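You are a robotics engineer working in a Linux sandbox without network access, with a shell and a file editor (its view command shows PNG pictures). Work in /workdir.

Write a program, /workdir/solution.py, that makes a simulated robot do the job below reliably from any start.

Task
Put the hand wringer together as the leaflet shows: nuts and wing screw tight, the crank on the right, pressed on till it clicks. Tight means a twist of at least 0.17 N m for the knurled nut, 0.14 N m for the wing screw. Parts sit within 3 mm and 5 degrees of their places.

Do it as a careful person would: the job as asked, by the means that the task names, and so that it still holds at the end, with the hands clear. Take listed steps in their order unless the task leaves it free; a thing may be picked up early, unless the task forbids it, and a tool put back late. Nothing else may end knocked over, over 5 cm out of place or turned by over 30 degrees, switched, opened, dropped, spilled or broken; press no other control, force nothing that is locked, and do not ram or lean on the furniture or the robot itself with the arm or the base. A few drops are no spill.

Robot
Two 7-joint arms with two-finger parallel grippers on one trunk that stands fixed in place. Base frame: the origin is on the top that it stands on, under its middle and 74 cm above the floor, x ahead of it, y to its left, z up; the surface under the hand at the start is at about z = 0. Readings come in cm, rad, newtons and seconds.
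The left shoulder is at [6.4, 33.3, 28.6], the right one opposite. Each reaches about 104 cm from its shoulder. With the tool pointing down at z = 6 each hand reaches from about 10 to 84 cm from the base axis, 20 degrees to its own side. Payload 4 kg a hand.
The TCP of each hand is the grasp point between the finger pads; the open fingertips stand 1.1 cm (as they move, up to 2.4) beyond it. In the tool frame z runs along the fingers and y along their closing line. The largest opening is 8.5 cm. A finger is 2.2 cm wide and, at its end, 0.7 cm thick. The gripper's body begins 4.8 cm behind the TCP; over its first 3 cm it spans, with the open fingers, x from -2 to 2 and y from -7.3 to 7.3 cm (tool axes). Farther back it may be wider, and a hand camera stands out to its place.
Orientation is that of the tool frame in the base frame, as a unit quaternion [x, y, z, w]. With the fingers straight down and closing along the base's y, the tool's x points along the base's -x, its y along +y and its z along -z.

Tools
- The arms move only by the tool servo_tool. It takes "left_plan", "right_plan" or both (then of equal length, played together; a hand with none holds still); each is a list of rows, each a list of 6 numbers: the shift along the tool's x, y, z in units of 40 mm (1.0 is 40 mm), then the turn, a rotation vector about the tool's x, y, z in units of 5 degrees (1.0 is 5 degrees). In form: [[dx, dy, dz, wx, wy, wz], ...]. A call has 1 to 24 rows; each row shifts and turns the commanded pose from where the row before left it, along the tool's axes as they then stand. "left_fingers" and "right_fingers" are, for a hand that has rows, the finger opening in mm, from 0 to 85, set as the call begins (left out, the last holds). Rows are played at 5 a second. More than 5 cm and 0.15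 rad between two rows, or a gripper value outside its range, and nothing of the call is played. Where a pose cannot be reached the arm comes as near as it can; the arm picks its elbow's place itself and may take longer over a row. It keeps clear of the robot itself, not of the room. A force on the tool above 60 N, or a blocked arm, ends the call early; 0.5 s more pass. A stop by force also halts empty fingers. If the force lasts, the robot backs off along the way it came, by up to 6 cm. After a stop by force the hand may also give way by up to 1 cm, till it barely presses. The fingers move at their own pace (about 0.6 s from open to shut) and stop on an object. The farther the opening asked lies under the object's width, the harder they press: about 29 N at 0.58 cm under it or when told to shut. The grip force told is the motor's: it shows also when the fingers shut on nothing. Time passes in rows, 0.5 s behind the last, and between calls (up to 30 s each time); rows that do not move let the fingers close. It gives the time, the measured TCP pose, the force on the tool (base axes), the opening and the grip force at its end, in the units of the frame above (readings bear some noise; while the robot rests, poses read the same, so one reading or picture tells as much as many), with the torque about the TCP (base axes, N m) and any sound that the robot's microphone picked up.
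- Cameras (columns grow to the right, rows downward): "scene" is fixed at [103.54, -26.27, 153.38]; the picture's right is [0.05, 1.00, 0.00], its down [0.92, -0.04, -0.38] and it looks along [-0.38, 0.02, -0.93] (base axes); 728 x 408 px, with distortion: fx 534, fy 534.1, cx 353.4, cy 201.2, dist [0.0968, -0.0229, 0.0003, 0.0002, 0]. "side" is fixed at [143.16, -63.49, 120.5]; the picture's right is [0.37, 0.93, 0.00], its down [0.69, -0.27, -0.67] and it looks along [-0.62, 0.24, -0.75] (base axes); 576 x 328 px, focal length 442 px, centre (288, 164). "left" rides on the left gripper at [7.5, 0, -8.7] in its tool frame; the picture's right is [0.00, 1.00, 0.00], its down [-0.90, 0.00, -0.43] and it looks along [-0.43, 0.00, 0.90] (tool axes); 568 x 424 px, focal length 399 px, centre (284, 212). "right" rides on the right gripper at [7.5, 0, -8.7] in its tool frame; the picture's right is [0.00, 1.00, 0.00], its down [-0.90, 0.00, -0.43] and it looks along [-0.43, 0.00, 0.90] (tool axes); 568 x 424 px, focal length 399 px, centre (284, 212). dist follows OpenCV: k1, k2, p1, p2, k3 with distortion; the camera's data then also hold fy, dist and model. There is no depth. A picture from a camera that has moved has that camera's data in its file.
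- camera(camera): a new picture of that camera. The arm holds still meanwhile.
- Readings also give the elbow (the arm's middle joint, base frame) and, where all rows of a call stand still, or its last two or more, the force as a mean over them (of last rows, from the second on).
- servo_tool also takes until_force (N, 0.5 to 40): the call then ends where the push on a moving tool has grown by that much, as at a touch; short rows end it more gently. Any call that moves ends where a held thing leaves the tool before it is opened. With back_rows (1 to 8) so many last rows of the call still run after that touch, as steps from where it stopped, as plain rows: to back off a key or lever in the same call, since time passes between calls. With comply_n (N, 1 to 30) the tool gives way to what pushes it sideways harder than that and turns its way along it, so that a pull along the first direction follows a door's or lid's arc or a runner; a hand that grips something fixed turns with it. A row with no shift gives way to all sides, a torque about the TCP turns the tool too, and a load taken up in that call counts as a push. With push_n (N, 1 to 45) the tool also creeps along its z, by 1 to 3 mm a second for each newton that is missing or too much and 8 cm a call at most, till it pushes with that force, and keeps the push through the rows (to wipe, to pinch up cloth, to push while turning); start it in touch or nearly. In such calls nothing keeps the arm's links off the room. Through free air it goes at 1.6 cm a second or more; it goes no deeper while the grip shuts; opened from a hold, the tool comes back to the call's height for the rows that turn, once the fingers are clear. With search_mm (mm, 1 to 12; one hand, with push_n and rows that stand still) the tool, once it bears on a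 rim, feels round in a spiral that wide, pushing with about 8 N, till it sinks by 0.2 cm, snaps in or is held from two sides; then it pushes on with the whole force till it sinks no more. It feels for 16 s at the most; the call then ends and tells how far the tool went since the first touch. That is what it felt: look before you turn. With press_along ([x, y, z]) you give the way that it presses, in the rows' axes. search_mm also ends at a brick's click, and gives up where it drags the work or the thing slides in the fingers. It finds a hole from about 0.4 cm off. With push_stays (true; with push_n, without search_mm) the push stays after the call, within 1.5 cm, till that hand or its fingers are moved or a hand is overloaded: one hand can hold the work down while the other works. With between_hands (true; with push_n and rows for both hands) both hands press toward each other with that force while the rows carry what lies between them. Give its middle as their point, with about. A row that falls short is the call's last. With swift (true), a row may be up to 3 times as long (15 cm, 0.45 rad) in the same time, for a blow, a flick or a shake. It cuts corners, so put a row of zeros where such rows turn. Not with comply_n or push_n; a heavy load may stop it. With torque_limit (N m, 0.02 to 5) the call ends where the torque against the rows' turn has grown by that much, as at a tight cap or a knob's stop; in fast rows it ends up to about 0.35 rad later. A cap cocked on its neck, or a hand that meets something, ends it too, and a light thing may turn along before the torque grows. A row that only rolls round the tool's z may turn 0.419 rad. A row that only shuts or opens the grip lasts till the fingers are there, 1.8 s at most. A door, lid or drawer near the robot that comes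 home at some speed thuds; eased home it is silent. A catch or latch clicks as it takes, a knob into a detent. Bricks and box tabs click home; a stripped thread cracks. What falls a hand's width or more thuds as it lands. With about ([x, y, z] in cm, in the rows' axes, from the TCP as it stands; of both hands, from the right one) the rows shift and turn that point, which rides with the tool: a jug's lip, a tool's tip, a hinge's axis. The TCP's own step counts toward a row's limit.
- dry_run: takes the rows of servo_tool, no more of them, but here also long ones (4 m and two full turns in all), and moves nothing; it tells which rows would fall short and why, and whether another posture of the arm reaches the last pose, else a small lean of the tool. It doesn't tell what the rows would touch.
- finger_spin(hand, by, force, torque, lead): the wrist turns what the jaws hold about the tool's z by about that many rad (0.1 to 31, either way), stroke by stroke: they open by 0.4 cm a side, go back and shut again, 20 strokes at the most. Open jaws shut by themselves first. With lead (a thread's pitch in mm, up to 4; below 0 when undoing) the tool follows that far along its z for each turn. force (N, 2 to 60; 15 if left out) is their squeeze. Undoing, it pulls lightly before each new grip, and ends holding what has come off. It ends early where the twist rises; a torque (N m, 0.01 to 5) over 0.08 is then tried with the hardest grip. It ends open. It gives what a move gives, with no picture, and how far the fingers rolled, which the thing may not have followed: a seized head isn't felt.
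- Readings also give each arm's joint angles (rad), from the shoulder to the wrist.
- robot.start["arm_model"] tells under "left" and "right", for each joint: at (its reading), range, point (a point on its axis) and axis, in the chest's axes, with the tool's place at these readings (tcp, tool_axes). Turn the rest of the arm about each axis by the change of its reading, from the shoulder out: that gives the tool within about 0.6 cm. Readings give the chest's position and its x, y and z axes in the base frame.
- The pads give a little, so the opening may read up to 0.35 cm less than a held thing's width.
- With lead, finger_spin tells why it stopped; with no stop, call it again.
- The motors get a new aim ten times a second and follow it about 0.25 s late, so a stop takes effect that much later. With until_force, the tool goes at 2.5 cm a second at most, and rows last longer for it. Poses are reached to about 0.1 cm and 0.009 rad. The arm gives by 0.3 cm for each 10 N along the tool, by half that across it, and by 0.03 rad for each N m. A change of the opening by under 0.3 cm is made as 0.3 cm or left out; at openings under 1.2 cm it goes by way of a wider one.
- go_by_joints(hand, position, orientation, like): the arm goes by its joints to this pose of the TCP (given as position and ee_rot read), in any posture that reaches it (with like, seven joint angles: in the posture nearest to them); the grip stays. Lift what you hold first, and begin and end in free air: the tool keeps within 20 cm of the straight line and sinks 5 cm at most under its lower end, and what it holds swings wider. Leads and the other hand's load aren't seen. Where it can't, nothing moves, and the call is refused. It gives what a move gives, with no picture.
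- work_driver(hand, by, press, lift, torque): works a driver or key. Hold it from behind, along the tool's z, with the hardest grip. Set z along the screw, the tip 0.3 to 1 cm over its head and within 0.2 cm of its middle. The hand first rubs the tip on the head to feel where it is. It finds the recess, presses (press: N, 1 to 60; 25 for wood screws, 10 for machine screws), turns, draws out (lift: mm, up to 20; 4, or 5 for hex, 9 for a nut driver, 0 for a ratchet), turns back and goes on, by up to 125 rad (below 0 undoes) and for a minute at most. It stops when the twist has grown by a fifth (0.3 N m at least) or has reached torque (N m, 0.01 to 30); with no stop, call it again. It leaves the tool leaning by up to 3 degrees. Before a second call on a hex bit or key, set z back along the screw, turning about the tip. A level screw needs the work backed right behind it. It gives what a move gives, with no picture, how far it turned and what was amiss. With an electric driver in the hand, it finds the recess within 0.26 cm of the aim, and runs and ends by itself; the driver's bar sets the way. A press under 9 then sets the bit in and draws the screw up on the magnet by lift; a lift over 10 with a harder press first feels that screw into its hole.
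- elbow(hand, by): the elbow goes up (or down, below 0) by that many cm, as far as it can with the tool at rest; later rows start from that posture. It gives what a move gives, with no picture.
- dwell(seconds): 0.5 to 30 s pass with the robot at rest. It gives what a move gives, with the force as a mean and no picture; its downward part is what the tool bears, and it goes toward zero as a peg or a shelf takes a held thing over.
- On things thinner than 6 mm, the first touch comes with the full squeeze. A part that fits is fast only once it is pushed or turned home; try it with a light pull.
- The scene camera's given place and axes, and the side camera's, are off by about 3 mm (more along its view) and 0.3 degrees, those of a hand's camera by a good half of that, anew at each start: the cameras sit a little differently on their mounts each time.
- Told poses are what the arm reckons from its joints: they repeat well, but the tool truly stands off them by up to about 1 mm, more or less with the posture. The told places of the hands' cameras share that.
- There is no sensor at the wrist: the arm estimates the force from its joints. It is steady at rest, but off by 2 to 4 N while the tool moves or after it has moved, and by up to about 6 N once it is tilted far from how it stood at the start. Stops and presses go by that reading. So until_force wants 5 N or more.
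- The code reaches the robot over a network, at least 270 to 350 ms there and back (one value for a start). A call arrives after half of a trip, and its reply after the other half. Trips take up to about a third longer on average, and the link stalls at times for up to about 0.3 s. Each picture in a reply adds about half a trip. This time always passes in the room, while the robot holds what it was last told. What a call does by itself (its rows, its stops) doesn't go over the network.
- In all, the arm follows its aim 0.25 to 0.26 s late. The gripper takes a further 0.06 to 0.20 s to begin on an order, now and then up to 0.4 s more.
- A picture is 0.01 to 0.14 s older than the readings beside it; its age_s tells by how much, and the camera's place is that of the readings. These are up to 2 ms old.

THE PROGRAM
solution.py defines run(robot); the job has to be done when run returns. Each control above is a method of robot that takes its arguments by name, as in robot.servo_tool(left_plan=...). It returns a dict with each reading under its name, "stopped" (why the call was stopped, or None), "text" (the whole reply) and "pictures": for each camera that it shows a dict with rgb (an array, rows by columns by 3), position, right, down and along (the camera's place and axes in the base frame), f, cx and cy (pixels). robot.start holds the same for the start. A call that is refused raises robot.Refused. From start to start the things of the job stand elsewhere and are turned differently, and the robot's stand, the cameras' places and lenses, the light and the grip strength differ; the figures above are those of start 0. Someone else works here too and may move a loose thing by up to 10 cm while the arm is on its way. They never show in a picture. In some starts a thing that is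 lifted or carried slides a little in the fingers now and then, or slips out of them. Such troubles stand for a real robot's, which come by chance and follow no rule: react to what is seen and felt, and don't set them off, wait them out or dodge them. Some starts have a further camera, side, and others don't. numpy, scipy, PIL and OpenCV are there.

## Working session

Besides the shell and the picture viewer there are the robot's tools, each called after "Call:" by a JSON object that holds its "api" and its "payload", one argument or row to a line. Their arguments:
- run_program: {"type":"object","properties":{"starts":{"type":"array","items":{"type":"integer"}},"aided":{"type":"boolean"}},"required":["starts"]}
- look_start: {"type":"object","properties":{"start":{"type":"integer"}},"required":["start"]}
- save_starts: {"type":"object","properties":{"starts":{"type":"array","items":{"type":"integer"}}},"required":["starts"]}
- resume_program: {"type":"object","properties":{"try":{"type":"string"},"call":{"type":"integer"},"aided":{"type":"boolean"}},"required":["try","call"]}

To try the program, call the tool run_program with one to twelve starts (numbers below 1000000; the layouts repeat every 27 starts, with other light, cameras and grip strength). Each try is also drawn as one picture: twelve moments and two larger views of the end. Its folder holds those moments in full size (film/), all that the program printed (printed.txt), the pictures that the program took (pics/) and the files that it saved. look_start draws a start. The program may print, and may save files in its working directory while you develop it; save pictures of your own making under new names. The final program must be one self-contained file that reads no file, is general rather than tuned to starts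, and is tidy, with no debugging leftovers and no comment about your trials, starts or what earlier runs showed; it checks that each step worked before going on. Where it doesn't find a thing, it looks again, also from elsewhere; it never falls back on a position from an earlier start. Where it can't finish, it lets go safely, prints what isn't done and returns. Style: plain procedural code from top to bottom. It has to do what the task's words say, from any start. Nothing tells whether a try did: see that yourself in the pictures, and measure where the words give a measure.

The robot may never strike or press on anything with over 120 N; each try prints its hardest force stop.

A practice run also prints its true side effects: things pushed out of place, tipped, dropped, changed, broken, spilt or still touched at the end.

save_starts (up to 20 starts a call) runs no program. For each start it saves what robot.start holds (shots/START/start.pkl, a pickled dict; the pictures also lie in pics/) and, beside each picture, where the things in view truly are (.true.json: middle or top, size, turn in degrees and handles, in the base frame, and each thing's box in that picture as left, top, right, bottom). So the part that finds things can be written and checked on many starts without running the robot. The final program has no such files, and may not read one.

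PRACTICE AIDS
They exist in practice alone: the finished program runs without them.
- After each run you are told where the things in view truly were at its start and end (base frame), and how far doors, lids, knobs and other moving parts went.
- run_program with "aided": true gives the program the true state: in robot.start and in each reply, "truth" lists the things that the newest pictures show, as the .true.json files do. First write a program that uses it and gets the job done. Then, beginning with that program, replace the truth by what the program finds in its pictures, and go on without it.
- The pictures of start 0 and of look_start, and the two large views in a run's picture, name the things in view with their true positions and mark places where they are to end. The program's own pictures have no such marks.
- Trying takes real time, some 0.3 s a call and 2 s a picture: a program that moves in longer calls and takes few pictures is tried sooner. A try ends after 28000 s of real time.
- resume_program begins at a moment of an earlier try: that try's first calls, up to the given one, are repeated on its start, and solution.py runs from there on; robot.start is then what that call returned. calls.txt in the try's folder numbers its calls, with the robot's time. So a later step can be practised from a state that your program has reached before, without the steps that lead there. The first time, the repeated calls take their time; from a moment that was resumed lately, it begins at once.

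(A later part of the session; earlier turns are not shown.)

```bash
cd /workdir; cat src/a_*.py src/b_*.py
```

```text
"""Puts the hand wringer together as its leaflet shows.

Lengths are in cm and angles in degrees; a pose is a 4 x 4 matrix in the robot's base frame.
The wringer's own axes: x to its right (the crank's end), y to its back, z up from the table.
"""
import itertools
import re
from contextlib import suppress
from functools import lru_cache
from types import SimpleNamespace as Record

import cv2
import numpy as np
from scipy.spatial import ConvexHull
from scipy.spatial.transform import Rotation


class Stuck(Exception):
    """A step that cannot be done."""


class Mishap(Exception):
    """Something went otherwise than planned; the step can be tried again."""


# ---------------------------------------------------------------- poses

def unit(vectors):
    vectors = np.asarray(vectors, float)
    return vectors / (np.linalg.norm(vectors, axis=-1, keepdims=True) + 1e-12)


def pose(position=(0, 0, 0), rotation=np.eye(3)):
    T = np.eye(4)
    T[:3, :3], T[:3, 3] = rotation, position
    return T


def shift(x=0, y=0, z=0):
    return pose((x, y, z))


def turn(x=0, y=0, z=0):
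    return pose(rotation=cv2.Rodrigues(np.radians([x, y, z]))[0])


def twist(step):
    """The pose made of a shift and a rotation vector; steps_of undoes it."""
    return shift(*step[:3]) @ turn(*step[3:])


def steps_of(T):
    return np.r_[T[:3, 3], Rotation.from_matrix(T[:3, :3]).as_rotvec(degrees=True)]


def dot(a, b):
    return (a * b).sum(-1, keepdims=True)


def inv(T):
    return pose(-T[:3, :3].T @ T[:3, 3], T[:3, :3].T)


def apply(T, points):
    return np.asarray(points, float) @ T[:3, :3].T + T[:3, 3]


def apart(A, B):
    """Distance and angle between two poses."""
    step = steps_of(inv(A) @ B)
    return np.linalg.norm(step[:3]), np.linalg.norm(step[3:])


def bearing_of(vector):
    return np.degrees(np.arctan2(vector[1], vector[0]))


def aligned(axis):
    """The shortest turn that brings z onto the axis."""
    normal = np.cross((0, 0, 1), unit(axis))
    return turn(*unit(normal + (1e-9, 0, 0)) * np.degrees(np.arccos(np.clip(unit(axis)[2], -1, 1))))


DOWN = turn(x=180)


# ---------------------------------------------------------------- shapes: unions of convex solids

def box(xs, ys, zs):
    return np.array(list(itertools.product(xs, ys, zs)), float)


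def rod(profile, x=0, y=0, sides=24):
    """An upright round solid from its (radius, height) pairs."""
    angles = (np.arange(sides) + .5) * 2 * np.pi / sides
    return np.concatenate([np.c_[x + r * np.cos(angles), y + r * np.sin(angles), np.full(sides, z)]
                           for r, z in profile])


def along_x(corners):
    return corners[:, [2, 0, 1]]


def mirrored(solids, axes='xy'):
    for axis in axes:
        solids = solids + [corners * np.where(np.arange(3) == 'xy'.index(axis), -1, 1) for corners in solids]
    return solids


def depth_in(planes, points):
    """How far the points lie outside a solid; below 0 inside."""
    return (points @ planes[:, :3].T + planes[:, 3]).max(1)


def shape(solids, holes=(), spacing=.25):
    """The solids' planes, and points along their outer edges. holes: (x, y, z, radius), underneath if z is 0."""
    planes, edges = [], []
    for corners in solids:
        hull = ConvexHull(corners)
        planes.append(np.unique(hull.equations.round(5), axis=0))
        normals = hull.equations[:, :3]
        for face, neighbours in enumerate(hull.neighbors):
            for k, other in enumerate(neighbours):
                if other > face and normals[face] @ normals[other] < .9995:
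                    a, b = corners[np.delete(hull.simplices[face], k)]
                    count = max(1, round(np.linalg.norm(b - a) / spacing))
                    edges += [(a + (b - a) * (i + .5) / count, unit(b - a), normals[face], normals[other])
                              for i in range(count)]
    points, tangents, ones, others = np.array(edges).transpose(1, 0, 2)
    cosine = (ones * others).sum(1)
    outer = np.ones(len(points), bool)
    for one, other in ((ones, others), (others, ones)):
        onward = unit(one - cosine[:, None] * other)
        for probe in (points + .03 * onward - .004 * other, points + .03 * one):
            for solid in planes:
                outer &= depth_in(solid, probe) > 0
    edges = list(np.array(edges)[outer])
    for x, y, z, radius in holes:
        face = (0, 0, 1 if z else -1)
        edges += [(spoke * radius + (x, y, z), np.cross(spoke, face), face, face) for spoke in rod([(1, 0)], sides=12)]
    points, tangents, ones, others = np.array(edges).transpose(1, 0, 2)
    cosine = (ones * others).sum(1)
    corners = np.concatenate(solids)
    low, high = corners.min(0), corners.max(0)
    inner = np.random.default_rng(0).uniform(low, high, (12000, 3))
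    inner = inner[np.min([depth_in(solid, inner) for solid in planes], 0) < -.05][:80]
    return Record(planes=planes, bounds=np.array([(s.min(0), s.max(0)) for s in solids]), corners=corners,
                  middle=(low + high) / 2, radius=np.linalg.norm(high - low) / 2, low=low, high=high,
                  points=points, tangents=tangents, ones=ones, others=others, inner=inner,
                  sharp=(cosine < .8) | (cosine > .9999))


def only(form, keep):
    """A shape with just some of its edge points."""
    return Record(**{**vars(form), **{name: getattr(form, name)[keep] for name in ('points', 'tangents', 'ones', 'others', 'sharp')}})


def gap(body, others, enough=2.):
    """The least distance between a (shape, pose) and several others, told up to enough."""
    least = enough
    for other in others:
        if np.linalg.norm(apply(body[1], body[0].middle) - apply(other[1], other[0].middle)) \
                > body[0].radius + other[0].radius + least:
            continue
        for (one, A), (two, B) in ((body, other), (other, body)):
            points = apply(inv(B) @ A, one.points)
            points = points[((points > two.low - least) & (points < two.high + least)).all(1)]
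            if len(points):
                close = ((points.max(0) > two.bounds[:, 0] - least) & (points.min(0) < two.bounds[:, 1] + least))
                for k in np.flatnonzero(close.all(1)):
                    least = min(least, depth_in(two.planes[k], points).min())
    return least


def overlap(body, others):
    """The share of a body that lies inside others."""
    inside = np.zeros(len(body[0].inner), bool)
    for form, T in others:
        points = apply(inv(T) @ body[1], body[0].inner)
        for planes in form.planes if ((points > form.low) & (points < form.high)).all(1).any() else ():
            inside |= depth_in(planes, points) < 0
    return inside.mean()


def hidden(points, eye, bodies):
    """Which points the bodies hide from the eye."""
    covered = np.zeros(len(points), bool)
    for form, T in bodies:
        starts, end = apply(inv(T), points), apply(inv(T), eye)
        lengths = np.linalg.norm(end - starts, axis=1)
        rays = (end - starts) / lengths[:, None]
        middles = form.bounds.mean(1) - end
        radii = np.linalg.norm(np.ptp(form.bounds, axis=1), axis=1) / 2
        near = (middles ** 2).sum(1) - (rays @ middles.T) ** 2 < radii ** 2
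        for k in np.flatnonzero(near.any(0)):
            planes, some = form.planes[k], np.flatnonzero(near[:, k] & ~covered)
            slope = rays[some] @ planes[:, :3].T
            cut = -(starts[some] @ planes[:, :3].T + planes[:, 3] + .01) / np.where(slope == 0, 1e-9, slope)
            enters = np.where(slope < 0, cut, .08).max(1, initial=.08)
            covered[some] = enters < np.minimum(np.where(slope >= 0, cut, np.inf).min(1), lengths[some])
    return covered


# ---------------------------------------------------------------- the wringer and the robot, as shapes

POST_X, POST_TOP, STUD_Y, PIN_X, PIN_Y, PIN_TOP, ROLLER_Z = 13., 20.47, 2.25, 7.5, 6.21, 11.52, 9.75

FRAME = shape(
    [box((-15.95, 15.95), (-7.97, 7.97), (0, 4.25)), box((-15.15, 15.15), (-7.35, 7.35), (4.25, 5.48))]
    + mirrored([np.r_[box((12.03, 13.97), (1.32, 3.07), (5.4, 19.98)), box((12.03, 13.97), (1.58, 3.07), (POST_TOP,))],
                np.r_[box((12.03, 13.97), (3.07, 4.18), (5.4,)), box((12.03, 13.97), (3.07, 3.08), (8.84,))],
                box((3.04, 4.96), (3.07, 3.42), (5.4, 6.)),
                rod([(.59, 5.4), (.59, 10.14)], PIN_X, PIN_Y),
                rod([(.29, 10.14), (.29, 11.37), (.17, PIN_TOP)], PIN_X, PIN_Y, 12),
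                rod([(.72, 5.4), (.72, 5.98)], 13.5, 5.8, 6)])
    + mirrored([box((12.03, 13.97), (-1.32, 1.32), (5.4, 7.86)), box((11.18, 12.03), (-1.18, 1.18), (5.4, 6.))], 'x')
    + [rod([(.3, POST_TOP), (.3, 22.63), (.2, 22.73)], end * POST_X, end * STUD_Y, 12) for end in (1, -1)],
    spacing=.4)
LEAFLET = shape([apply(turn(x=60), box((-21, 21), (0, 30.2), (-.2, 0)))], spacing=1.)
PAN = shape([box((-10.8, 10.8), (-2.7, 2.7), (0, .2))] + mirrored([box((-10.5, 10.5), (2.69, 2.9), (0, 1.57))], 'y')
            + mirrored([box((10.79, 11), (-2.4, 2.4), (0, 1.57))], 'x')
            + mirrored([np.r_[box((10.5,), (2.69, 2.9), (0, 1.57)), box((10.79, 11), (2.4,), (0, 1.57)),
                              box((10.85,), (2.75,), (0, 1.57))]]), spacing=.3)
BEARING = shape([box((-1.45, 1.45), (-1.24, 1.24), (0, 1.4))]
                + mirrored([np.r_[box((-1.45, 1.45), (.55, 1.24), (1.4,)), box((-1.45, 1.45), (.7, 1.24), (5.65,))]], 'y')
                + mirrored([box((1.07, 1.45), (1.24, 1.79), (0, 5.65))]), spacing=.2)
ROLLER_SOLIDS = [along_x(rod([(1.7, -11.36), (1.8, -11.26), (1.8, 11.26), (1.7, 11.36)], sides=32)),
                 along_x(rod([(.49, -14.75), (.49, 14.75)], sides=16))]
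SHORT_ROLLER = shape(ROLLER_SOLIDS, spacing=.4)
LONG_ROLLER = shape(ROLLER_SOLIDS + [along_x(rod([(.73, 14.68), (.73, 15.)], sides=16)),
                                     along_x(rod([(.49, 15.), (.49, 16.73)], sides=16))], spacing=.4)
BLOCK = shape([box((-1.45, 1.45), (-1.24, 1.24), (0, 1.78)), rod([(.35, 1.78), (.35, 2.88), (.25, 3.)], sides=16)]
              + mirrored([box((1.07, 1.45), (1.24, 1.79), (0, 1.78))]), spacing=.2)
SPRING = shape([rod([(.72, 0), (.82, .2), (.82, 2.), (.72, 2.2)])], [(0, 0, 0, .58), (0, 0, 2.2, .58)], spacing=.2)
BAR = shape([box((-14.47, 14.47), (-1.14, 1.14), (0, .9)), box((-11.9, 11.9), (-1.66, 1.66), (0, .9)),
             rod([(.25, .9), (.25, 1.5)], sides=12)])
PAD = shape([rod([(1.18, 0), (1.18, .9), (1.06, 1.)])], [(0, 0, 0, .3)], spacing=.2)
TOP_BAR = shape([box((-9.55, 9.55), (-1.65, 1.65), (0, 1.15)), rod([(1.15, 1.15), (1.15, 2.)])]
                + mirrored([np.r_[box((9.55,), (-1.65, 1.65), (0, 1.15)), box((11.5, 14.52), (-3.09, 3.09), (0, 1.15))]], 'x'),
                [(0, 0, 2., .43), (POST_X, STUD_Y, 1.15, .34), (-POST_X, -STUD_Y, 1.15, .34)])
NUT = shape([rod([(.85, 0), (.85, .5)]), rod([(1.14, .5), (1.23, .59), (1.23, 1.51), (1.14, 1.6)])],
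            [(0, 0, 0, .33), (0, 0, 1.6, .33)], spacing=.2)
BALL = rod([(np.cos(angle), np.sin(angle)) for angle in np.radians(range(-75, 76, 30))], sides=12)
WING_SCREW = shape([rod([(.86, 0), (.86, 2.28), (.76, 2.38)]), rod([(.4, -2.8), (.4, 0)], sides=12),
                    (box((-1.87, 1.87), (-.28, .28), (1.14, 1.97))[:, None] + .3 * BALL).reshape(-1, 3)], spacing=.2)
HOLDER = shape([box((-1.18, 1.18), (-1.18, 1.18), (0, 3.15))])
BOARD = shape([box((-10, 10), (-2.6, 2.6), (0, 1.1))], [(PIN_X, 0, 1.1, .34), (-PIN_X, 0, 1.1, .34)])
CRANK = shape([along_x(rod([(.98, 0), (.98, 2.61)])), box((2., 2.58), (0, 7.55), (-.6, .6)),
               along_x(rod([(.76, 2.58), (.98, 5.), (.96, 7.25), (.7, 7.5)], 6.81))], spacing=.2)
CRANK.inner = np.r_[box((.5, 1.3, 2.1), (-.5, 0, .5), (0,)), box((2.3,), np.arange(1, 6, .33), (.2,))]
CRADLE = shape([box((-10, 10), (-2.5, 2.5), (0, .4))] + mirrored([box((8.2, 9.4), (1, 2.4), (.4, 1.5))]), spacing=.5)

HANDS = ('right', 'left')
OPEN, UPPER_ARM, FOREARM, WRIST = 8.5, 42.1, 31.4, 31.
CAMERA = pose((7.5, 0, -8.7), Rotation.from_matrix([[0, -.9026, -.4304], [1, 0, 0], [0, -.4304, .9026]]).as_matrix())
TRUNK = shape([rod([(4.6, 0), (4.6, 3), (3.4, 10)], sides=12), rod([(2.6, 10), (2.6, 90)], sides=12)], spacing=1.)
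LIMB = shape([rod([(2.5, -4.6), (4.8, -2), (4.8, 14), (2.5, 16.6)], sides=10)], spacing=2.)


def tips_of(opening):
    """How far the fingertips stand beyond the TCP."""
    return np.sqrt(5.75 ** 2 - (opening / 2 - .57) ** 2) - 3.32


def finger(inner, outer, tip, half=1.1):
    angles = np.radians([0, 22.5, 45, 67.5, 90])
    outline = [(half, tip - 3.73)] + list(zip(half - .48 + .48 * np.cos(angles), tip - .48 + .48 * np.sin(angles)))
    return np.concatenate([box((-x, x), (inner, outer), (z,)) for x, z in outline])


@lru_cache(None)
def hand_shape(millimetres):
    """The gripper at this opening, with its camera and the wrist, in the tool frame."""
    y, tip = millimetres / 20, tips_of(millimetres / 10)
    pivot = tip - 4.43

    def link(half, *joints):
        return np.concatenate([along_x(rod([(.6, -half), (.6, half)], *joint, sides=8)) for joint in joints])

    return shape(mirrored([finger(y, y + .68, tip),
                           np.r_[box((-.8, .8), (y + .6,), (tip - .4,)), box((-.8, .8), (y + .6, y + 1.35), (tip - 1.6, pivot))],
                           link(1.95, (y + .75, pivot), (1.27, -7.75)),
                           link(1.4, (y + .75, pivot), (y + 2.65, pivot - .4), (6.3, -6.2 - .62 * y), (3.1, -8.4))], 'y')
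                 + [np.r_[box((-2, 2), (-2, 2), (-4.8,)), box((-2, 2), (-4.2, 4.2), (-7.8,))],
                    rod([(4.2, -7.8), (4.8, -14), (4.8, -36)], sides=12), box((-5.5, -3), (-2, 2), (-8.3, -12.2)),
                    box((3, 10), (-1.4, 1.4), (-9.4, -12)), box((8, 10), (-1.4, 1.4), (-8.2, -9.4)),
                    box((3.3, 8.2), (-4.7, 4.7), (-13.3, -17))], spacing=.5)


def hand_at(opening, T):
    return hand_shape(round(min(opening, OPEN) * 10)), T


def resting(form, x=0, y=0, z=0):
    """A shape turned so, on the table."""
    return shift(z=-apply(turn(x, y, z), form.corners)[:, 2].min()) @ turn(x, y, z)


def grips(width, place, rolls=(0, 180), slides=(0,), leans=(0, 12, -12, 24, -24, 36, -36), bite=.6, cost=0., axes=np.eye(4)):
    """Ways to hold a part for its seat: tool poses in its axes, with the fingertips bite beyond the place."""
    return [Record(width=width, cost=cost + abs(lean) / 12 + abs(slide), seats=True,
                   T=shift(*place) @ axes @ turn(z=roll) @ shift(slide) @ turn(y=lean) @ DOWN @ shift(z=bite - tips_of(width)))
            for slide in slides for roll in rolls for lean in leans]


def tipping_grips(form, width, place, rolls=(0, 180)):
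    """Ways to hold a part from all round, with the fingertips clear of each side on which it may lie."""
    holds = []
    for roll, lean in itertools.product(rolls, range(-180, 180, 15)):
        corners = apply(turn(z=-roll) @ shift(*-np.array(place)), form.corners)
        T = turn(y=lean) @ DOWN @ shift(z=.6 - tips_of(width))
        tips = apply(T, finger(0, 0, tips_of(width)))
        back = np.where(T[:3, 2] > .45, np.minimum(corners.max(0) - .18 - tips.max(0), 0),
                        np.where(T[:3, 2] < -.45, np.maximum(corners.min(0) + .18 - tips.min(0), 0), 0))
        holds.append(Record(width=width, cost=4., seats=False, T=shift(*place) @ turn(z=roll) @ pose(back) @ T))
    return holds


def pinches(width, way, xs=(0,), ys=(0,), zs=(0,)):
    """Places where the fingers can close on a part that way."""
    return [(width, place, np.array(way)) for place in box(xs, ys, zs)]


def round_pinches(width, axis, **places):
    return [pinch for angle in range(0, 180, 15) for pinch in pinches(width, (aligned(axis) @ turn(z=angle))[:3, 0], **places)]


def kind(form, colour, holds=(), pinches=(), turns=2, ready=(np.eye(4),), sides=({},), twin=None, mark=None):
    """turns: how often it looks the same in a turn (0: always); ready: how it is laid out at first; sides: how it can
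    lie on the table; twin: a turn that leaves its outline the same; mark: the edges that tell it from its twin."""
    if twin is not None and mark is None:
        holds = holds + [Record(**{**vars(hold), 'T': twin @ hold.T}) for hold in holds if hold.seats]
    return Record(form=form, colour=colour, holds=holds, pinches=pinches, turns=turns, ready=ready, twin=twin,
                  mark=None if mark is None else only(form, mark), rests=[resting(form, **angles) for angles in sides],
                  poses=np.array([hold.T for hold in holds]), long=bool(holds) and form.radius > 8)


def round_kind(form, colour, width, height, **options):
    holds = grips(width, (0, 0, height), ALL_ROUND, (0, .45, -.45)) + tipping_grips(form, width, form.middle, ALL_ROUND)
    places = round_pinches(width, Z, zs=[form.middle[2]]) + pinches(form.high[2], Z, zs=[form.middle[2]])
    return kind(form, colour, holds, places, 0, **{'sides': ({}, dict(y=90)), **options})


def slide_kind(form, colour, height, aside, middle, heights):
    holds = (grips(2.9, (0, 0, height), ACROSS) + grips(3.58, (0, 0, aside), slides=(1, -1), cost=2)
             + tipping_grips(form, 2.9, (0, 0, middle), ACROSS) + tipping_grips(form, 3.58, (0, 0, middle)))
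    places = (pinches(2.9, X, zs=heights) + pinches(3.58, Y, (-1.1, 1.1), zs=heights)
              + pinches(form.high[2], Z, zs=[form.middle[2]]))
    return kind(form, colour, holds, places, sides=({}, dict(x=90), dict(y=90), dict(x=180)))


X, Y, Z = np.eye(3)
ACROSS, ALL_ROUND, ALONG = (90, 270), range(0, 360, 15), np.arange(-8.4, 8.5, 2.8)
KINDS = {
    'frame': kind(FRAME, 'green'),
    'leaflet': kind(LEAFLET, 'print', turns=1, ready=[shift(z=.6)]),
    'cradle': kind(CRADLE, 'black'),
    'holder': kind(HOLDER, 'black'),
    'top bar': kind(TOP_BAR, 'green', grips(3.3, (0, 0, .85)),
                    pinches(3.3, Y, ALONG, zs=[.6]) + pinches(1.15, Z, (-3, 3), zs=[.58])),
    'feed board': kind(BOARD, 'wood', grips(5.2, (0, 0, .85)),
                       pinches(5.2, Y, ALONG, zs=[.55]) + pinches(1.1, Z, (-3, 0, 3), (-1.5, 1.5), [.55])),
    'long roller': kind(LONG_ROLLER, 'pale', grips(3.6, (0, 0, 0), bite=1.1), round_pinches(3.6, X, xs=ALONG), 1,
                        [shift(z=2.2)], twin=turn(z=180), mark=LONG_ROLLER.points[:, 0] > 14.6),
    'short roller': kind(SHORT_ROLLER, 'pale', grips(3.6, (0, 0, 0), slides=(0, 1.3, -1.3), bite=1.1),
                         round_pinches(3.6, X, xs=ALONG), ready=[shift(z=2.2)]),
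    'drip pan': kind(PAN, 'pale', grips(5.8, (0, 0, 1.)),
                     pinches(5.8, Y, ALONG, zs=[.8]) + pinches(.2, Y, ALONG, (-2.8, 2.8), [1.])),
    'pressure bar': kind(BAR, 'pale', grips(3.35, (0, 0, .8)),
                         pinches(3.35, Y, ALONG, zs=[.45]) + pinches(.9, Z, (-2.2, 2.2), zs=[.45])),
    'crank': kind(CRANK, 'green', [hold for y in (3., 3.8) for hold in grips(
        .58, (2.29, y, 0), leans=(0, 14, -14, 22, -22), bite=.35, cost=y / 3, axes=turn(x=180) @ turn(z=90))],
        pinches(.58, X, [2.29], (2.6, 4.2)) + pinches(1.2, Z, [2.29], [3.4]) + round_pinches(1.96, X, xs=[1.])
        + round_pinches(1.95, X, xs=[5.8], ys=[6.81]), 1, [resting(CRANK), resting(CRANK, x=180)], (dict(x=180),)),
    'pressure block': slide_kind(BLOCK, 'red', 1.1, 1.1, .9, [.9]),
    'spring': round_kind(SPRING, 'blue', 1.7, 1.6, twin=shift(z=2.2) @ turn(x=180)),
    'thrust pad': round_kind(PAD, 'orange', 2.35, .85, twin=shift(z=1) @ turn(x=180),
                             mark=np.linalg.norm(PAD.points, axis=1) < .5),
    'knurled nut': round_kind(NUT, 'brass', 2.46, 1.1, sides=({}, dict(y=90), dict(x=180))),
    'bearing block': slide_kind(BEARING, 'black', 4.95, 4.5, 2.8, (.9, 2.8, 4.7)),
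    'wing screw': kind(WING_SCREW, 'black', grips(1.72, (0, 0, 1.5))
                       + grips(4.4, (0, 0, 1.7), ACROSS, leans=range(-48, 49, 12), cost=1),
                       pinches(1.72, Y, zs=[1.2]) + pinches(4.35, X, zs=[1.55]) + round_pinches(.8, Z, zs=[-1.5]),
                       2, [shift(z=3.15)], (dict(x=90),)),
}
PAIRS = ('feed board', 'pressure block', 'spring', 'knurled nut', 'bearing block')
STANDS = {'long roller': 'cradle', 'short roller': 'cradle', 'wing screw': 'holder'}
```

```bash
cd /workdir; cat src/c_*.py
```

```text
# ---------------------------------------------------------------- finding shapes in pictures

# hue from and to (degrees), least and most saturation, least and most brightness (the table's is 1)
COLOURS = {'green': (95, 175, .14, 1, .1, 2), 'red': (345, 374, .33, 1, .15, 2), 'blue': (195, 240, .2, 1, .1, 2),
           'orange': (14, 36, .3, 1, .3, 2), 'brass': (30, 62, .38, 1, .15, 2), 'wood': (22, 56, .17, .75, .4, 2),
           'black': (0, 360, 0, .25, 0, .56), 'pale': (0, 360, 0, .22, .45, 9)}


def view_of(shot, bodies):
    """A picture without its distortion, its camera, and the bodies of the robot that stand in it."""
    rgb, focal, centre = shot['rgb'], shot['f'], np.array([shot['cx'], shot['cy']]) - .5
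    if 'dist' in shot:
        lens = np.array([[focal, 0, centre[0]], [0, shot.get('fy', focal), centre[1]], [0, 0, 1]])
        grid = cv2.initUndistortRectifyMap(lens, np.array(shot['dist']), None, np.c_[lens[:, 0], (0, focal, 0), lens[:, 2]],
                                           rgb.shape[1::-1], cv2.CV_32FC1)
        rgb = cv2.remap(rgb, *grid, cv2.INTER_CUBIC, borderMode=cv2.BORDER_REPLICATE)
    image = cv2.GaussianBlur(rgb.astype(np.float32), (0, 0), .7)
    pixels = image[::3, ::3].reshape(-1, 3)
    grey = pixels[(np.ptp(pixels, axis=1) < .25 * pixels.max(1)) & (pixels.max(1) > 70)]
    white = np.median(grey, 0) if len(grey) > 200 else np.full(3, 180.)
    change = np.hypot(*[np.linalg.norm(np.gradient(image, axis=axis), axis=2) for axis in (0, 1)])
    axes = Rotation.from_matrix(np.array([shot['right'], shot['down'], shot['along']]).T).as_matrix()
    hsv = cv2.cvtColor(image / np.float32(white), cv2.COLOR_RGB2HSV)
    grain = max(2., 2 * np.median(change[image.min(2) < 245]))
    corners = cv2.cornerMinEigenVal(hsv[..., 2], 3) > .0003
    window = (int(8 * focal / max(shot['position'][2], 20)),) * 2
    printed = cv2.blur(np.float32(corners & (hsv[..., 1] < .3) & (hsv[..., 2] > .6)), window) > .17
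    return Record(image=image, hsv=hsv, grain=grain, printed=printed, focal=focal, centre=centre,
                  size=np.array(rgb.shape[1::-1]), T=pose(shot['position'], axes), bodies=bodies)


def project(view, points):
    seen = apply(inv(view.T), points)
    return seen[:, :2] / np.maximum(seen[:, 2:], .1) * view.focal + view.centre


def on_level(view, pixels, z):
    rays = np.c_[(pixels - view.centre) / view.focal, np.ones(len(pixels))] @ view.T[:3, :3].T
    return view.T[:3, 3] + rays * (z - view.T[2, 3]) / np.minimum(rays[:, 2:], -.05)


def in_sight(view, points, others=()):
    pixels = project(view, points)
    seen = ((pixels > 4) & (pixels < view.size - 5)).all(1)
    seen[seen] = ~hidden(points[seen], view.T[:3, 3], view.bodies + list(others))
    return seen


def coloured(view, colour, pixels):
    columns, rows = np.round(pixels).astype(int).T
    if colour == 'print':
        return view.printed[rows, columns]
    first, last, *limits = COLOURS[colour]
    hue, saturation, value = view.hsv[rows, columns].T
    return (((hue - first) % 360 <= last - first) & (saturation >= limits[0]) & (saturation <= limits[1])
            & (value >= limits[2]) & (value <= limits[3]))


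def facing(form, eye):
    """The edge points that make an outline or a sharp edge toward the eye."""
    one, other = ((eye - form.points) * form.ones).sum(1), ((eye - form.points) * form.others).sum(1)
    return np.flatnonzero((one * other < 0) | (form.sharp & (one > 0) & (other > 0)))


def outline(view, form, T, others):
    some = facing(form, apply(inv(T), view.T[:3, 3]))
    return some[in_sight(view, apply(T, form.points[some]), [(form, T)] + list(others))]


def nearest_edges(view, form, T, some, reach):
    """For each edge point: the way across its edge in the picture, how far off an edge shows, and how clearly."""
    pixels = project(view, apply(T, form.points[some]))
    along = unit(project(view, apply(T, form.points[some] + .01 * form.tangents[some])) - pixels)
    across = np.c_[along[:, 1], -along[:, 0]]
    steps = np.arange(-np.ceil(reach) - 1, np.ceil(reach) + 1.1, .5)
    lines = [cv2.remap(view.image, np.float32((pixels + side * along)[:, None] + steps[:, None] * across[:, None]),
                       None, cv2.INTER_LINEAR, borderMode=cv2.BORDER_REPLICATE) for side in (-1.5, 0, 1.5)]
    change = np.linalg.norm(sum(lines)[:, 2:] - sum(lines)[:, :-2], axis=2) / 3
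    askew = np.linalg.norm(lines[2] - lines[0], axis=2)[:, 2:-2] / 3
    before, peak, after, steps = change[:, :-2], change[:, 1:-1], change[:, 2:], steps[2:-2]
    clear = np.where((peak > before) & (peak >= after) & (peak > view.grain) & (askew < .6 * peak), peak, 0)
    best = np.arange(len(some)), (clear / (clear + 12) * np.exp(-.5 * (steps / reach) ** 2)).argmax(1)
    offsets = steps[best[1]] + .25 * (before - after)[best] / np.minimum((before + after - 2 * peak)[best], -1e-6)
    return across, np.where(clear[best] > 0, offsets, 0), clear[best] / (clear[best] + 8)


def pixels_per_cm(view, form, T):
    return view.focal / np.linalg.norm(apply(T, form.middle) - view.T[:3, 3])


def fit(form, T, views, slack, others=(), reach=.5, pivot=None):
    """Moves a shape onto its edges in the views. slack: how far it may be off along and about the pivot's axes."""
    pivot = T if pivot is None else pivot
    stiffness, step = np.diag(1 / np.maximum(slack, 1e-3) ** 2), np.zeros(6)

    def placed(change):
        return pivot @ twist(change) @ inv(pivot) @ T

    for stage, share in enumerate((1, .7, .45, .25, .12, 0)):
        if stage % 3 == 0:
            outlines = [(view, outline(view, form, placed(step), others)) for view in views]
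        rows = []
        for view, some in outlines:
            if len(some) > 3:
                span = max(1.5, share * reach * pixels_per_cm(view, form, T))
                across, offsets, weights = nearest_edges(view, form, placed(step), some, span)
                at = np.array([(project(view, apply(placed(step + nudge), form.points[some])) * across).sum(1)
                               for nudge in np.r_[np.zeros((1, 6)), np.eye(6) * .01]])
                rows.append(np.c_[(at[1:] - at[0]).T / .01, offsets, weights * min(1, 9 / np.sqrt(len(some))),
                                  np.full(len(some), span)])
        if not rows:
            break
        slopes, (offsets, weights, spans) = np.concatenate(rows)[:, :6], np.concatenate(rows)[:, 6:].T
        change = np.zeros(6)
        for width in (1, .5, .3):
            trusted = slopes.T * (weights ** 2 / (1 + ((offsets - slopes @ change) / (width * spans)) ** 2))
            change = np.linalg.solve(trusted @ slopes + stiffness, trusted @ offsets - stiffness @ step)
        step = step + change
    return placed(step)


def support(form, T, views, others=(), colour=None, across=(0, 0, 0)):
    """How well the views bear a shape out, from 0 to 1, and how much of its outline they have in sight.

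    With across, edges that run that way do not count."""
    found, tinted, in_view = [], [], 0.
    for view in views:
        some = outline(view, form, T, others)
        if len(some) > 3:
            span = 1 + .03 * pixels_per_cm(view, form, T)
            _, offsets, weights = nearest_edges(view, form, T, some, span)
            found += list(((weights > 0) & (np.abs(offsets) < span))[np.abs(form.tangents[some] @ (across @ T[:3, :3])) < .7])
            in_view = max(in_view, len(some) / len(facing(form, apply(inv(T), view.T[:3, 3]))))
            if colour:
                points = apply(T, form.inner)
                tinted += list(coloured(view, colour, project(view, points[in_sight(view, points, others)])))
    if not found:
        return 0., 0.
    return np.mean(found) * (min(1., np.mean(tinted) / .75) if len(tinted) > 5 else 1.), in_view


def edge_pixels(view):
    """The edges of a picture: pixels, and the way they run."""
    slopes = [np.int16(cv2.Sobel(view.image, cv2.CV_32F, *order)) for order in ((1, 0), (0, 1))]
    rows, columns = np.nonzero(cv2.Canny(*slopes, 5 * view.grain, 8 * view.grain, L2gradient=True))
    dx, dy = (slope[rows, columns].astype(float) for slope in slopes)
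    channel = np.arange(len(rows)), (dx ** 2 + dy ** 2).argmax(1)
    return np.c_[columns, rows].astype(float), unit(np.c_[-dy[channel], dx[channel]])


def candidates(sort, rest, views, centre, span, others, count):
    """The likeliest poses of a shape that rests so, within span of the centre, by its level edges and its colour."""
    form = sort.form
    cell = float(np.clip(form.radius / 20, .16, .35))
    some = facing(form, apply(inv(rest), (0, 0, 1000)))
    some = some[~hidden(form.points[some], apply(inv(rest), (0, 0, 1000)), [(form, np.eye(4))])]
    tangents = form.tangents[some] @ rest[:3, :3].T
    level = np.random.default_rng(0).permutation(np.flatnonzero(np.abs(tangents[:, 2]) < .3))[:90]
    edges, ways = apply(rest, form.points[some][level]), bearing_of(tangents[level].T)
    inner = apply(rest, form.inner[:0 if sort.colour == 'pale' else 24])
    points, layer = np.r_[edges, inner], max(1.5, form.radius / 6)
    heights = np.r_[np.round(edges[:, 2] * 2) / 2, np.round(inner[:, 2] / layer) * layer]
    border = int(np.linalg.norm(points[:, :2], axis=1).max() / cell) + 2
    inside = 2 * int(span / cell) + 1
    size, corner = inside + 2 * border, np.array(centre[:2]) - (inside // 2 + border) * cell
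    grid = corner + cell * np.indices((size, size)).reshape(2, -1).T
    coarse = corner + 4 * cell * (np.indices((size // 4 + 1,) * 2).reshape(2, -1).T + .5)
    maps = {}
    for z in set(heights):
        hits, looks = np.zeros((13, size, size), np.uint8), np.zeros((size, size), np.uint8)
        for view in views:
            seen = in_sight(view, np.c_[coarse, np.full(len(coarse), z)], others).reshape(size // 4 + 1, -1)
            seen = seen.repeat(4, 0).repeat(4, 1)[:size, :size]
            looks += seen
            if z in heights[:len(edges)]:
                if not hasattr(view, 'edges'):
                    view.edges = edge_pixels(view)
                spots = on_level(view, view.edges[0], z)
                runs = bearing_of((on_level(view, view.edges[0] + view.edges[1], z) - spots).T) / 15
                i, j = np.round((spots[:, :2] - corner) / cell).astype(int).T
                keep = (i >= 0) & (j >= 0) & (i < size) & (j < size)
                marks = np.zeros((12, size, size), np.uint8)
                for side in (-.5, .5):
                    marks[np.round(runs[keep] + side).astype(int) % 12, i[keep], j[keep]] = 1
                hits[:12] += np.array([cv2.dilate(mark, np.ones((3, 3))) for mark in marks]) * seen
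            if z in heights[len(edges):]:
                pixels = project(view, np.c_[grid[seen.ravel()], np.full(seen.sum(), z)])
                hits[12][seen] += coloured(view, sort.colour, np.clip(pixels, 0, view.size - 1))
        maps[z] = np.uint8((hits + np.float32(.1)) / (looks + np.float32(.3)) * 40)
    turns = sort.turns if rest[2, 2] > .99 else 1
    yaws = np.arange(0, 360 / turns, np.degrees(1.5 / (border - 2))) if turns else [0.]
    best, best_yaw = np.zeros((inside, inside), np.uint16), np.zeros((inside, inside))
    for yaw in yaws:
        score = np.zeros((inside, inside), np.uint16)
        cues = np.r_[np.round((ways + yaw) / 15).astype(int) % 12, np.full(len(inner), 12)]
        cells = np.round(apply(turn(z=yaw), points)[:, :2] / cell).astype(int) + border
        for (i, j), z, cue in zip(cells, heights, cues):
            score += maps[z][cue, i:i + inside, j:j + inside] * np.uint8(3 if cue == 12 else 1)
        best_yaw[score > best] = yaw
        best = np.maximum(best, score)
    poses = []
    for _ in range(count):
        i, j = np.unravel_index(best.argmax(), best.shape)
        poses.append(shift(*(corner + cell * (np.array([i, j]) + border))) @ turn(z=best_yaw[i, j]) @ rest)
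        clear = int(min(1.5, form.radius) / cell)
        best[max(0, i - clear):i + clear + 1, max(0, j - clear):j + clear + 1] = 0
    return poses


ON_TABLE = (1, 1, .02, .1, .1, 15)


def judged(sort, T, views, others):
    """A find's support, how much of it is in sight, and its pose. Long edges are common, so its ends have to show too."""
    score, in_view = support(sort.form, T, views, others, sort.colour)
    if sort.long and in_view > .6:
        score = min(score, support(sort.form, T, views, others, across=T[:3, 0])[0] + .3)
    return score, in_view, T


def settled(sort, T, views, others, reach=.5, slack=ON_TABLE):
    """A resting shape, fitted to the views and judged."""
    return judged(sort, fit(sort.form, T, views, slack, others, reach, pose(apply(T, sort.form.middle))), views, others)


def all_pixels(view, stride=1):
    return np.indices(view.size[::-1])[::-1, ::stride, ::stride].transpose(1, 2, 0)


def patches(view, colour, known, others):
    """Where the view shows patches of a colour, apart from the known bodies: on the table or on the others."""
    grid, eye = all_pixels(view, 2), view.T[:3, 3]
    mask = np.uint8(coloured(view, colour, grid.reshape(-1, 2))).reshape(grid.shape[:2])
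    cell = 2 * eye[2] / view.focal
    kernel = np.ones((int(.5 / cell) + 1,) * 2, np.uint8)
    mask = cv2.morphologyEx(mask, cv2.MORPH_CLOSE, kernel)
    mask[mask > 0] = ~hidden(on_level(view, grid[mask > 0], 0), eye, view.bodies + known)
    _, _, sizes, centres = cv2.connectedComponentsWithStats(cv2.morphologyEx(mask, cv2.MORPH_OPEN, kernel))
    spots = []
    for area, centre in zip(sizes[1:, 4] * cell ** 2, centres[1:]):
        if .7 < area < 90:
            ray = np.linspace(eye, on_level(view, 2 * centre[None], 0)[0], 200)[1:]
            spots.append(ray[~hidden(ray, eye, others)][-1] + 1.2 * unit(ray[0] - ray[1]))
    return spots


def cue_maps(view, colour, point, others):
    """How far each pixel is from an edge, for eight ways that it may run, and from the colour; and whether
    something hides what lies there as deep in the picture as the point."""
    (pixels, runs), (breadth, height), coarse = edge_pixels(view), view.size, all_pixels(view, 4)
    marks, (columns, rows) = np.ones((9, height, breadth), np.uint8), np.int32(pixels.T)
    for side in (-.5, .5):
        marks[np.round(bearing_of(runs.T) / 22.5 + side).astype(int) % 8, rows, columns] = 0
    marks[8] = ~coloured(view, colour, all_pixels(view).reshape(-1, 2)).reshape(height, breadth)
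    rays = np.insert((coarse.reshape(-1, 2) - view.centre) / view.focal, 2, 1, axis=1)
    covered = hidden(apply(view.T, rays * apply(inv(view.T), point)[2]), view.T[:3, 3], view.bodies + others)
    covered = covered.reshape(coarse.shape[:2]).repeat(4, 0).repeat(4, 1)[:height, :breadth]
    covered[[0, -1]], covered[:, [0, -1]] = True, True
    return np.array([cv2.distanceTransform(mark, cv2.DIST_L2, 3) for mark in marks]), covered


def likeness(form, some, axes, middles, view, maps, blur):
    """For many poses of a shape at once: how near these points of its edges come to edges and to its colour."""
    offsets, eyes = form.points[some] - form.middle, ((view.T[:3, 3] - middles)[:, None] @ axes)[:, 0]
    one, other = (eyes @ faces[some].T - dot(offsets, faces[some]).T for faces in (form.ones, form.others))
    shown = (one * other < 0) | (form.sharp[some] & (one > 0) & (other > 0))
    to_camera = axes.transpose(0, 2, 1) @ view.T[:3, :3]
    seen, runs = (offsets - eyes[:, None]) @ to_camera, form.tangents[some] @ to_camera
    flat = seen[..., :2] / seen[..., 2:]
    columns, rows = np.clip(flat * view.focal + view.centre + .5, 0, view.size - 1).astype(int).transpose(2, 0, 1)
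    way = np.round(bearing_of((runs[..., :2] - flat * runs[..., 2:]).T).T / 22.5).astype(int) % 8
    edge, tint = (1 / (1 + (maps[0][cue, rows, columns] * seen[..., 2] / view.focal / blur) ** 2) for cue in (way, 8))
    edge, tint = np.where(maps[1][rows, columns], .4, (edge, tint))
    return ((edge * shown).sum(1) / (shown.sum(1) + 1) + .3) * tint.mean(1)


def tumbled(sort, T, views, others, spread=.6):
    """A part near T that may lie askew, a small one any way up: fitted to the views by breeding poses, and judged."""
    form, chance, middle = sort.form, np.random.default_rng(0), apply(T, sort.form.middle)
    maps = [cue_maps(view, sort.colour, middle, others) for view in views]
    ends_first = np.argsort(chance.uniform(size=len(form.points)) * (.4 + sort.long * np.abs(form.tangents[:, 0])))
    some, count = ends_first[:max(120, len(form.points) // 6)], 1500
    levers = np.sqrt(form.radius ** 2 - (form.high - form.middle) ** 2) + .3
    angles = min(spread, 1.5) * 3 / levers if sort.long else 9
    axes = T[:3, :3] @ Rotation.from_rotvec(chance.normal(size=(count, 3)) * angles).as_matrix()
    middles, best = middle + chance.normal(size=(count, 3)) * spread, []
    for blur in np.geomspace(.6 + spread / 3, .08, 16):
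        family, count = 1 + 1600 // count, int(count * .72)
        strides = chance.normal(size=(len(axes), family, 6)) * chance.uniform(0, blur, (len(axes), family, 1))
        strides[:, 0] = 0
        middles = (middles[:, None] + strides[..., :3]).reshape(-1, 3)
        axes = axes.repeat(family, 0) @ Rotation.from_rotvec(strides[..., 3:].reshape(-1, 3) * 1.5 / levers).as_matrix()
        scores = sum(likeness(form, some, axes, middles, view, cues, blur) for view, cues in zip(views, maps))
        scores -= np.maximum(-(axes[:, 2] @ (form.points[some] - form.middle).T).min(1) - middles[:, 2], 0)
        scores -= sort.long * (axes[:, 2, 2] < -.3)
        heirs = scores.reshape(-1, family).argmax(1) + np.arange(0, len(scores), family)
        heirs = heirs[np.argsort(-scores[heirs])[:count]]
        axes, middles = axes[heirs], middles[heirs]
    for rotation, middle in zip(axes, middles):
        T = fit(form, pose(middle, rotation) @ pose(-form.middle), views, (.2, .2, .2, 5, 5, 5), others, .2, pose(middle))
        best.append(judged(sort, T, views, others))
    return max(best, key=lambda one: one[0])
```

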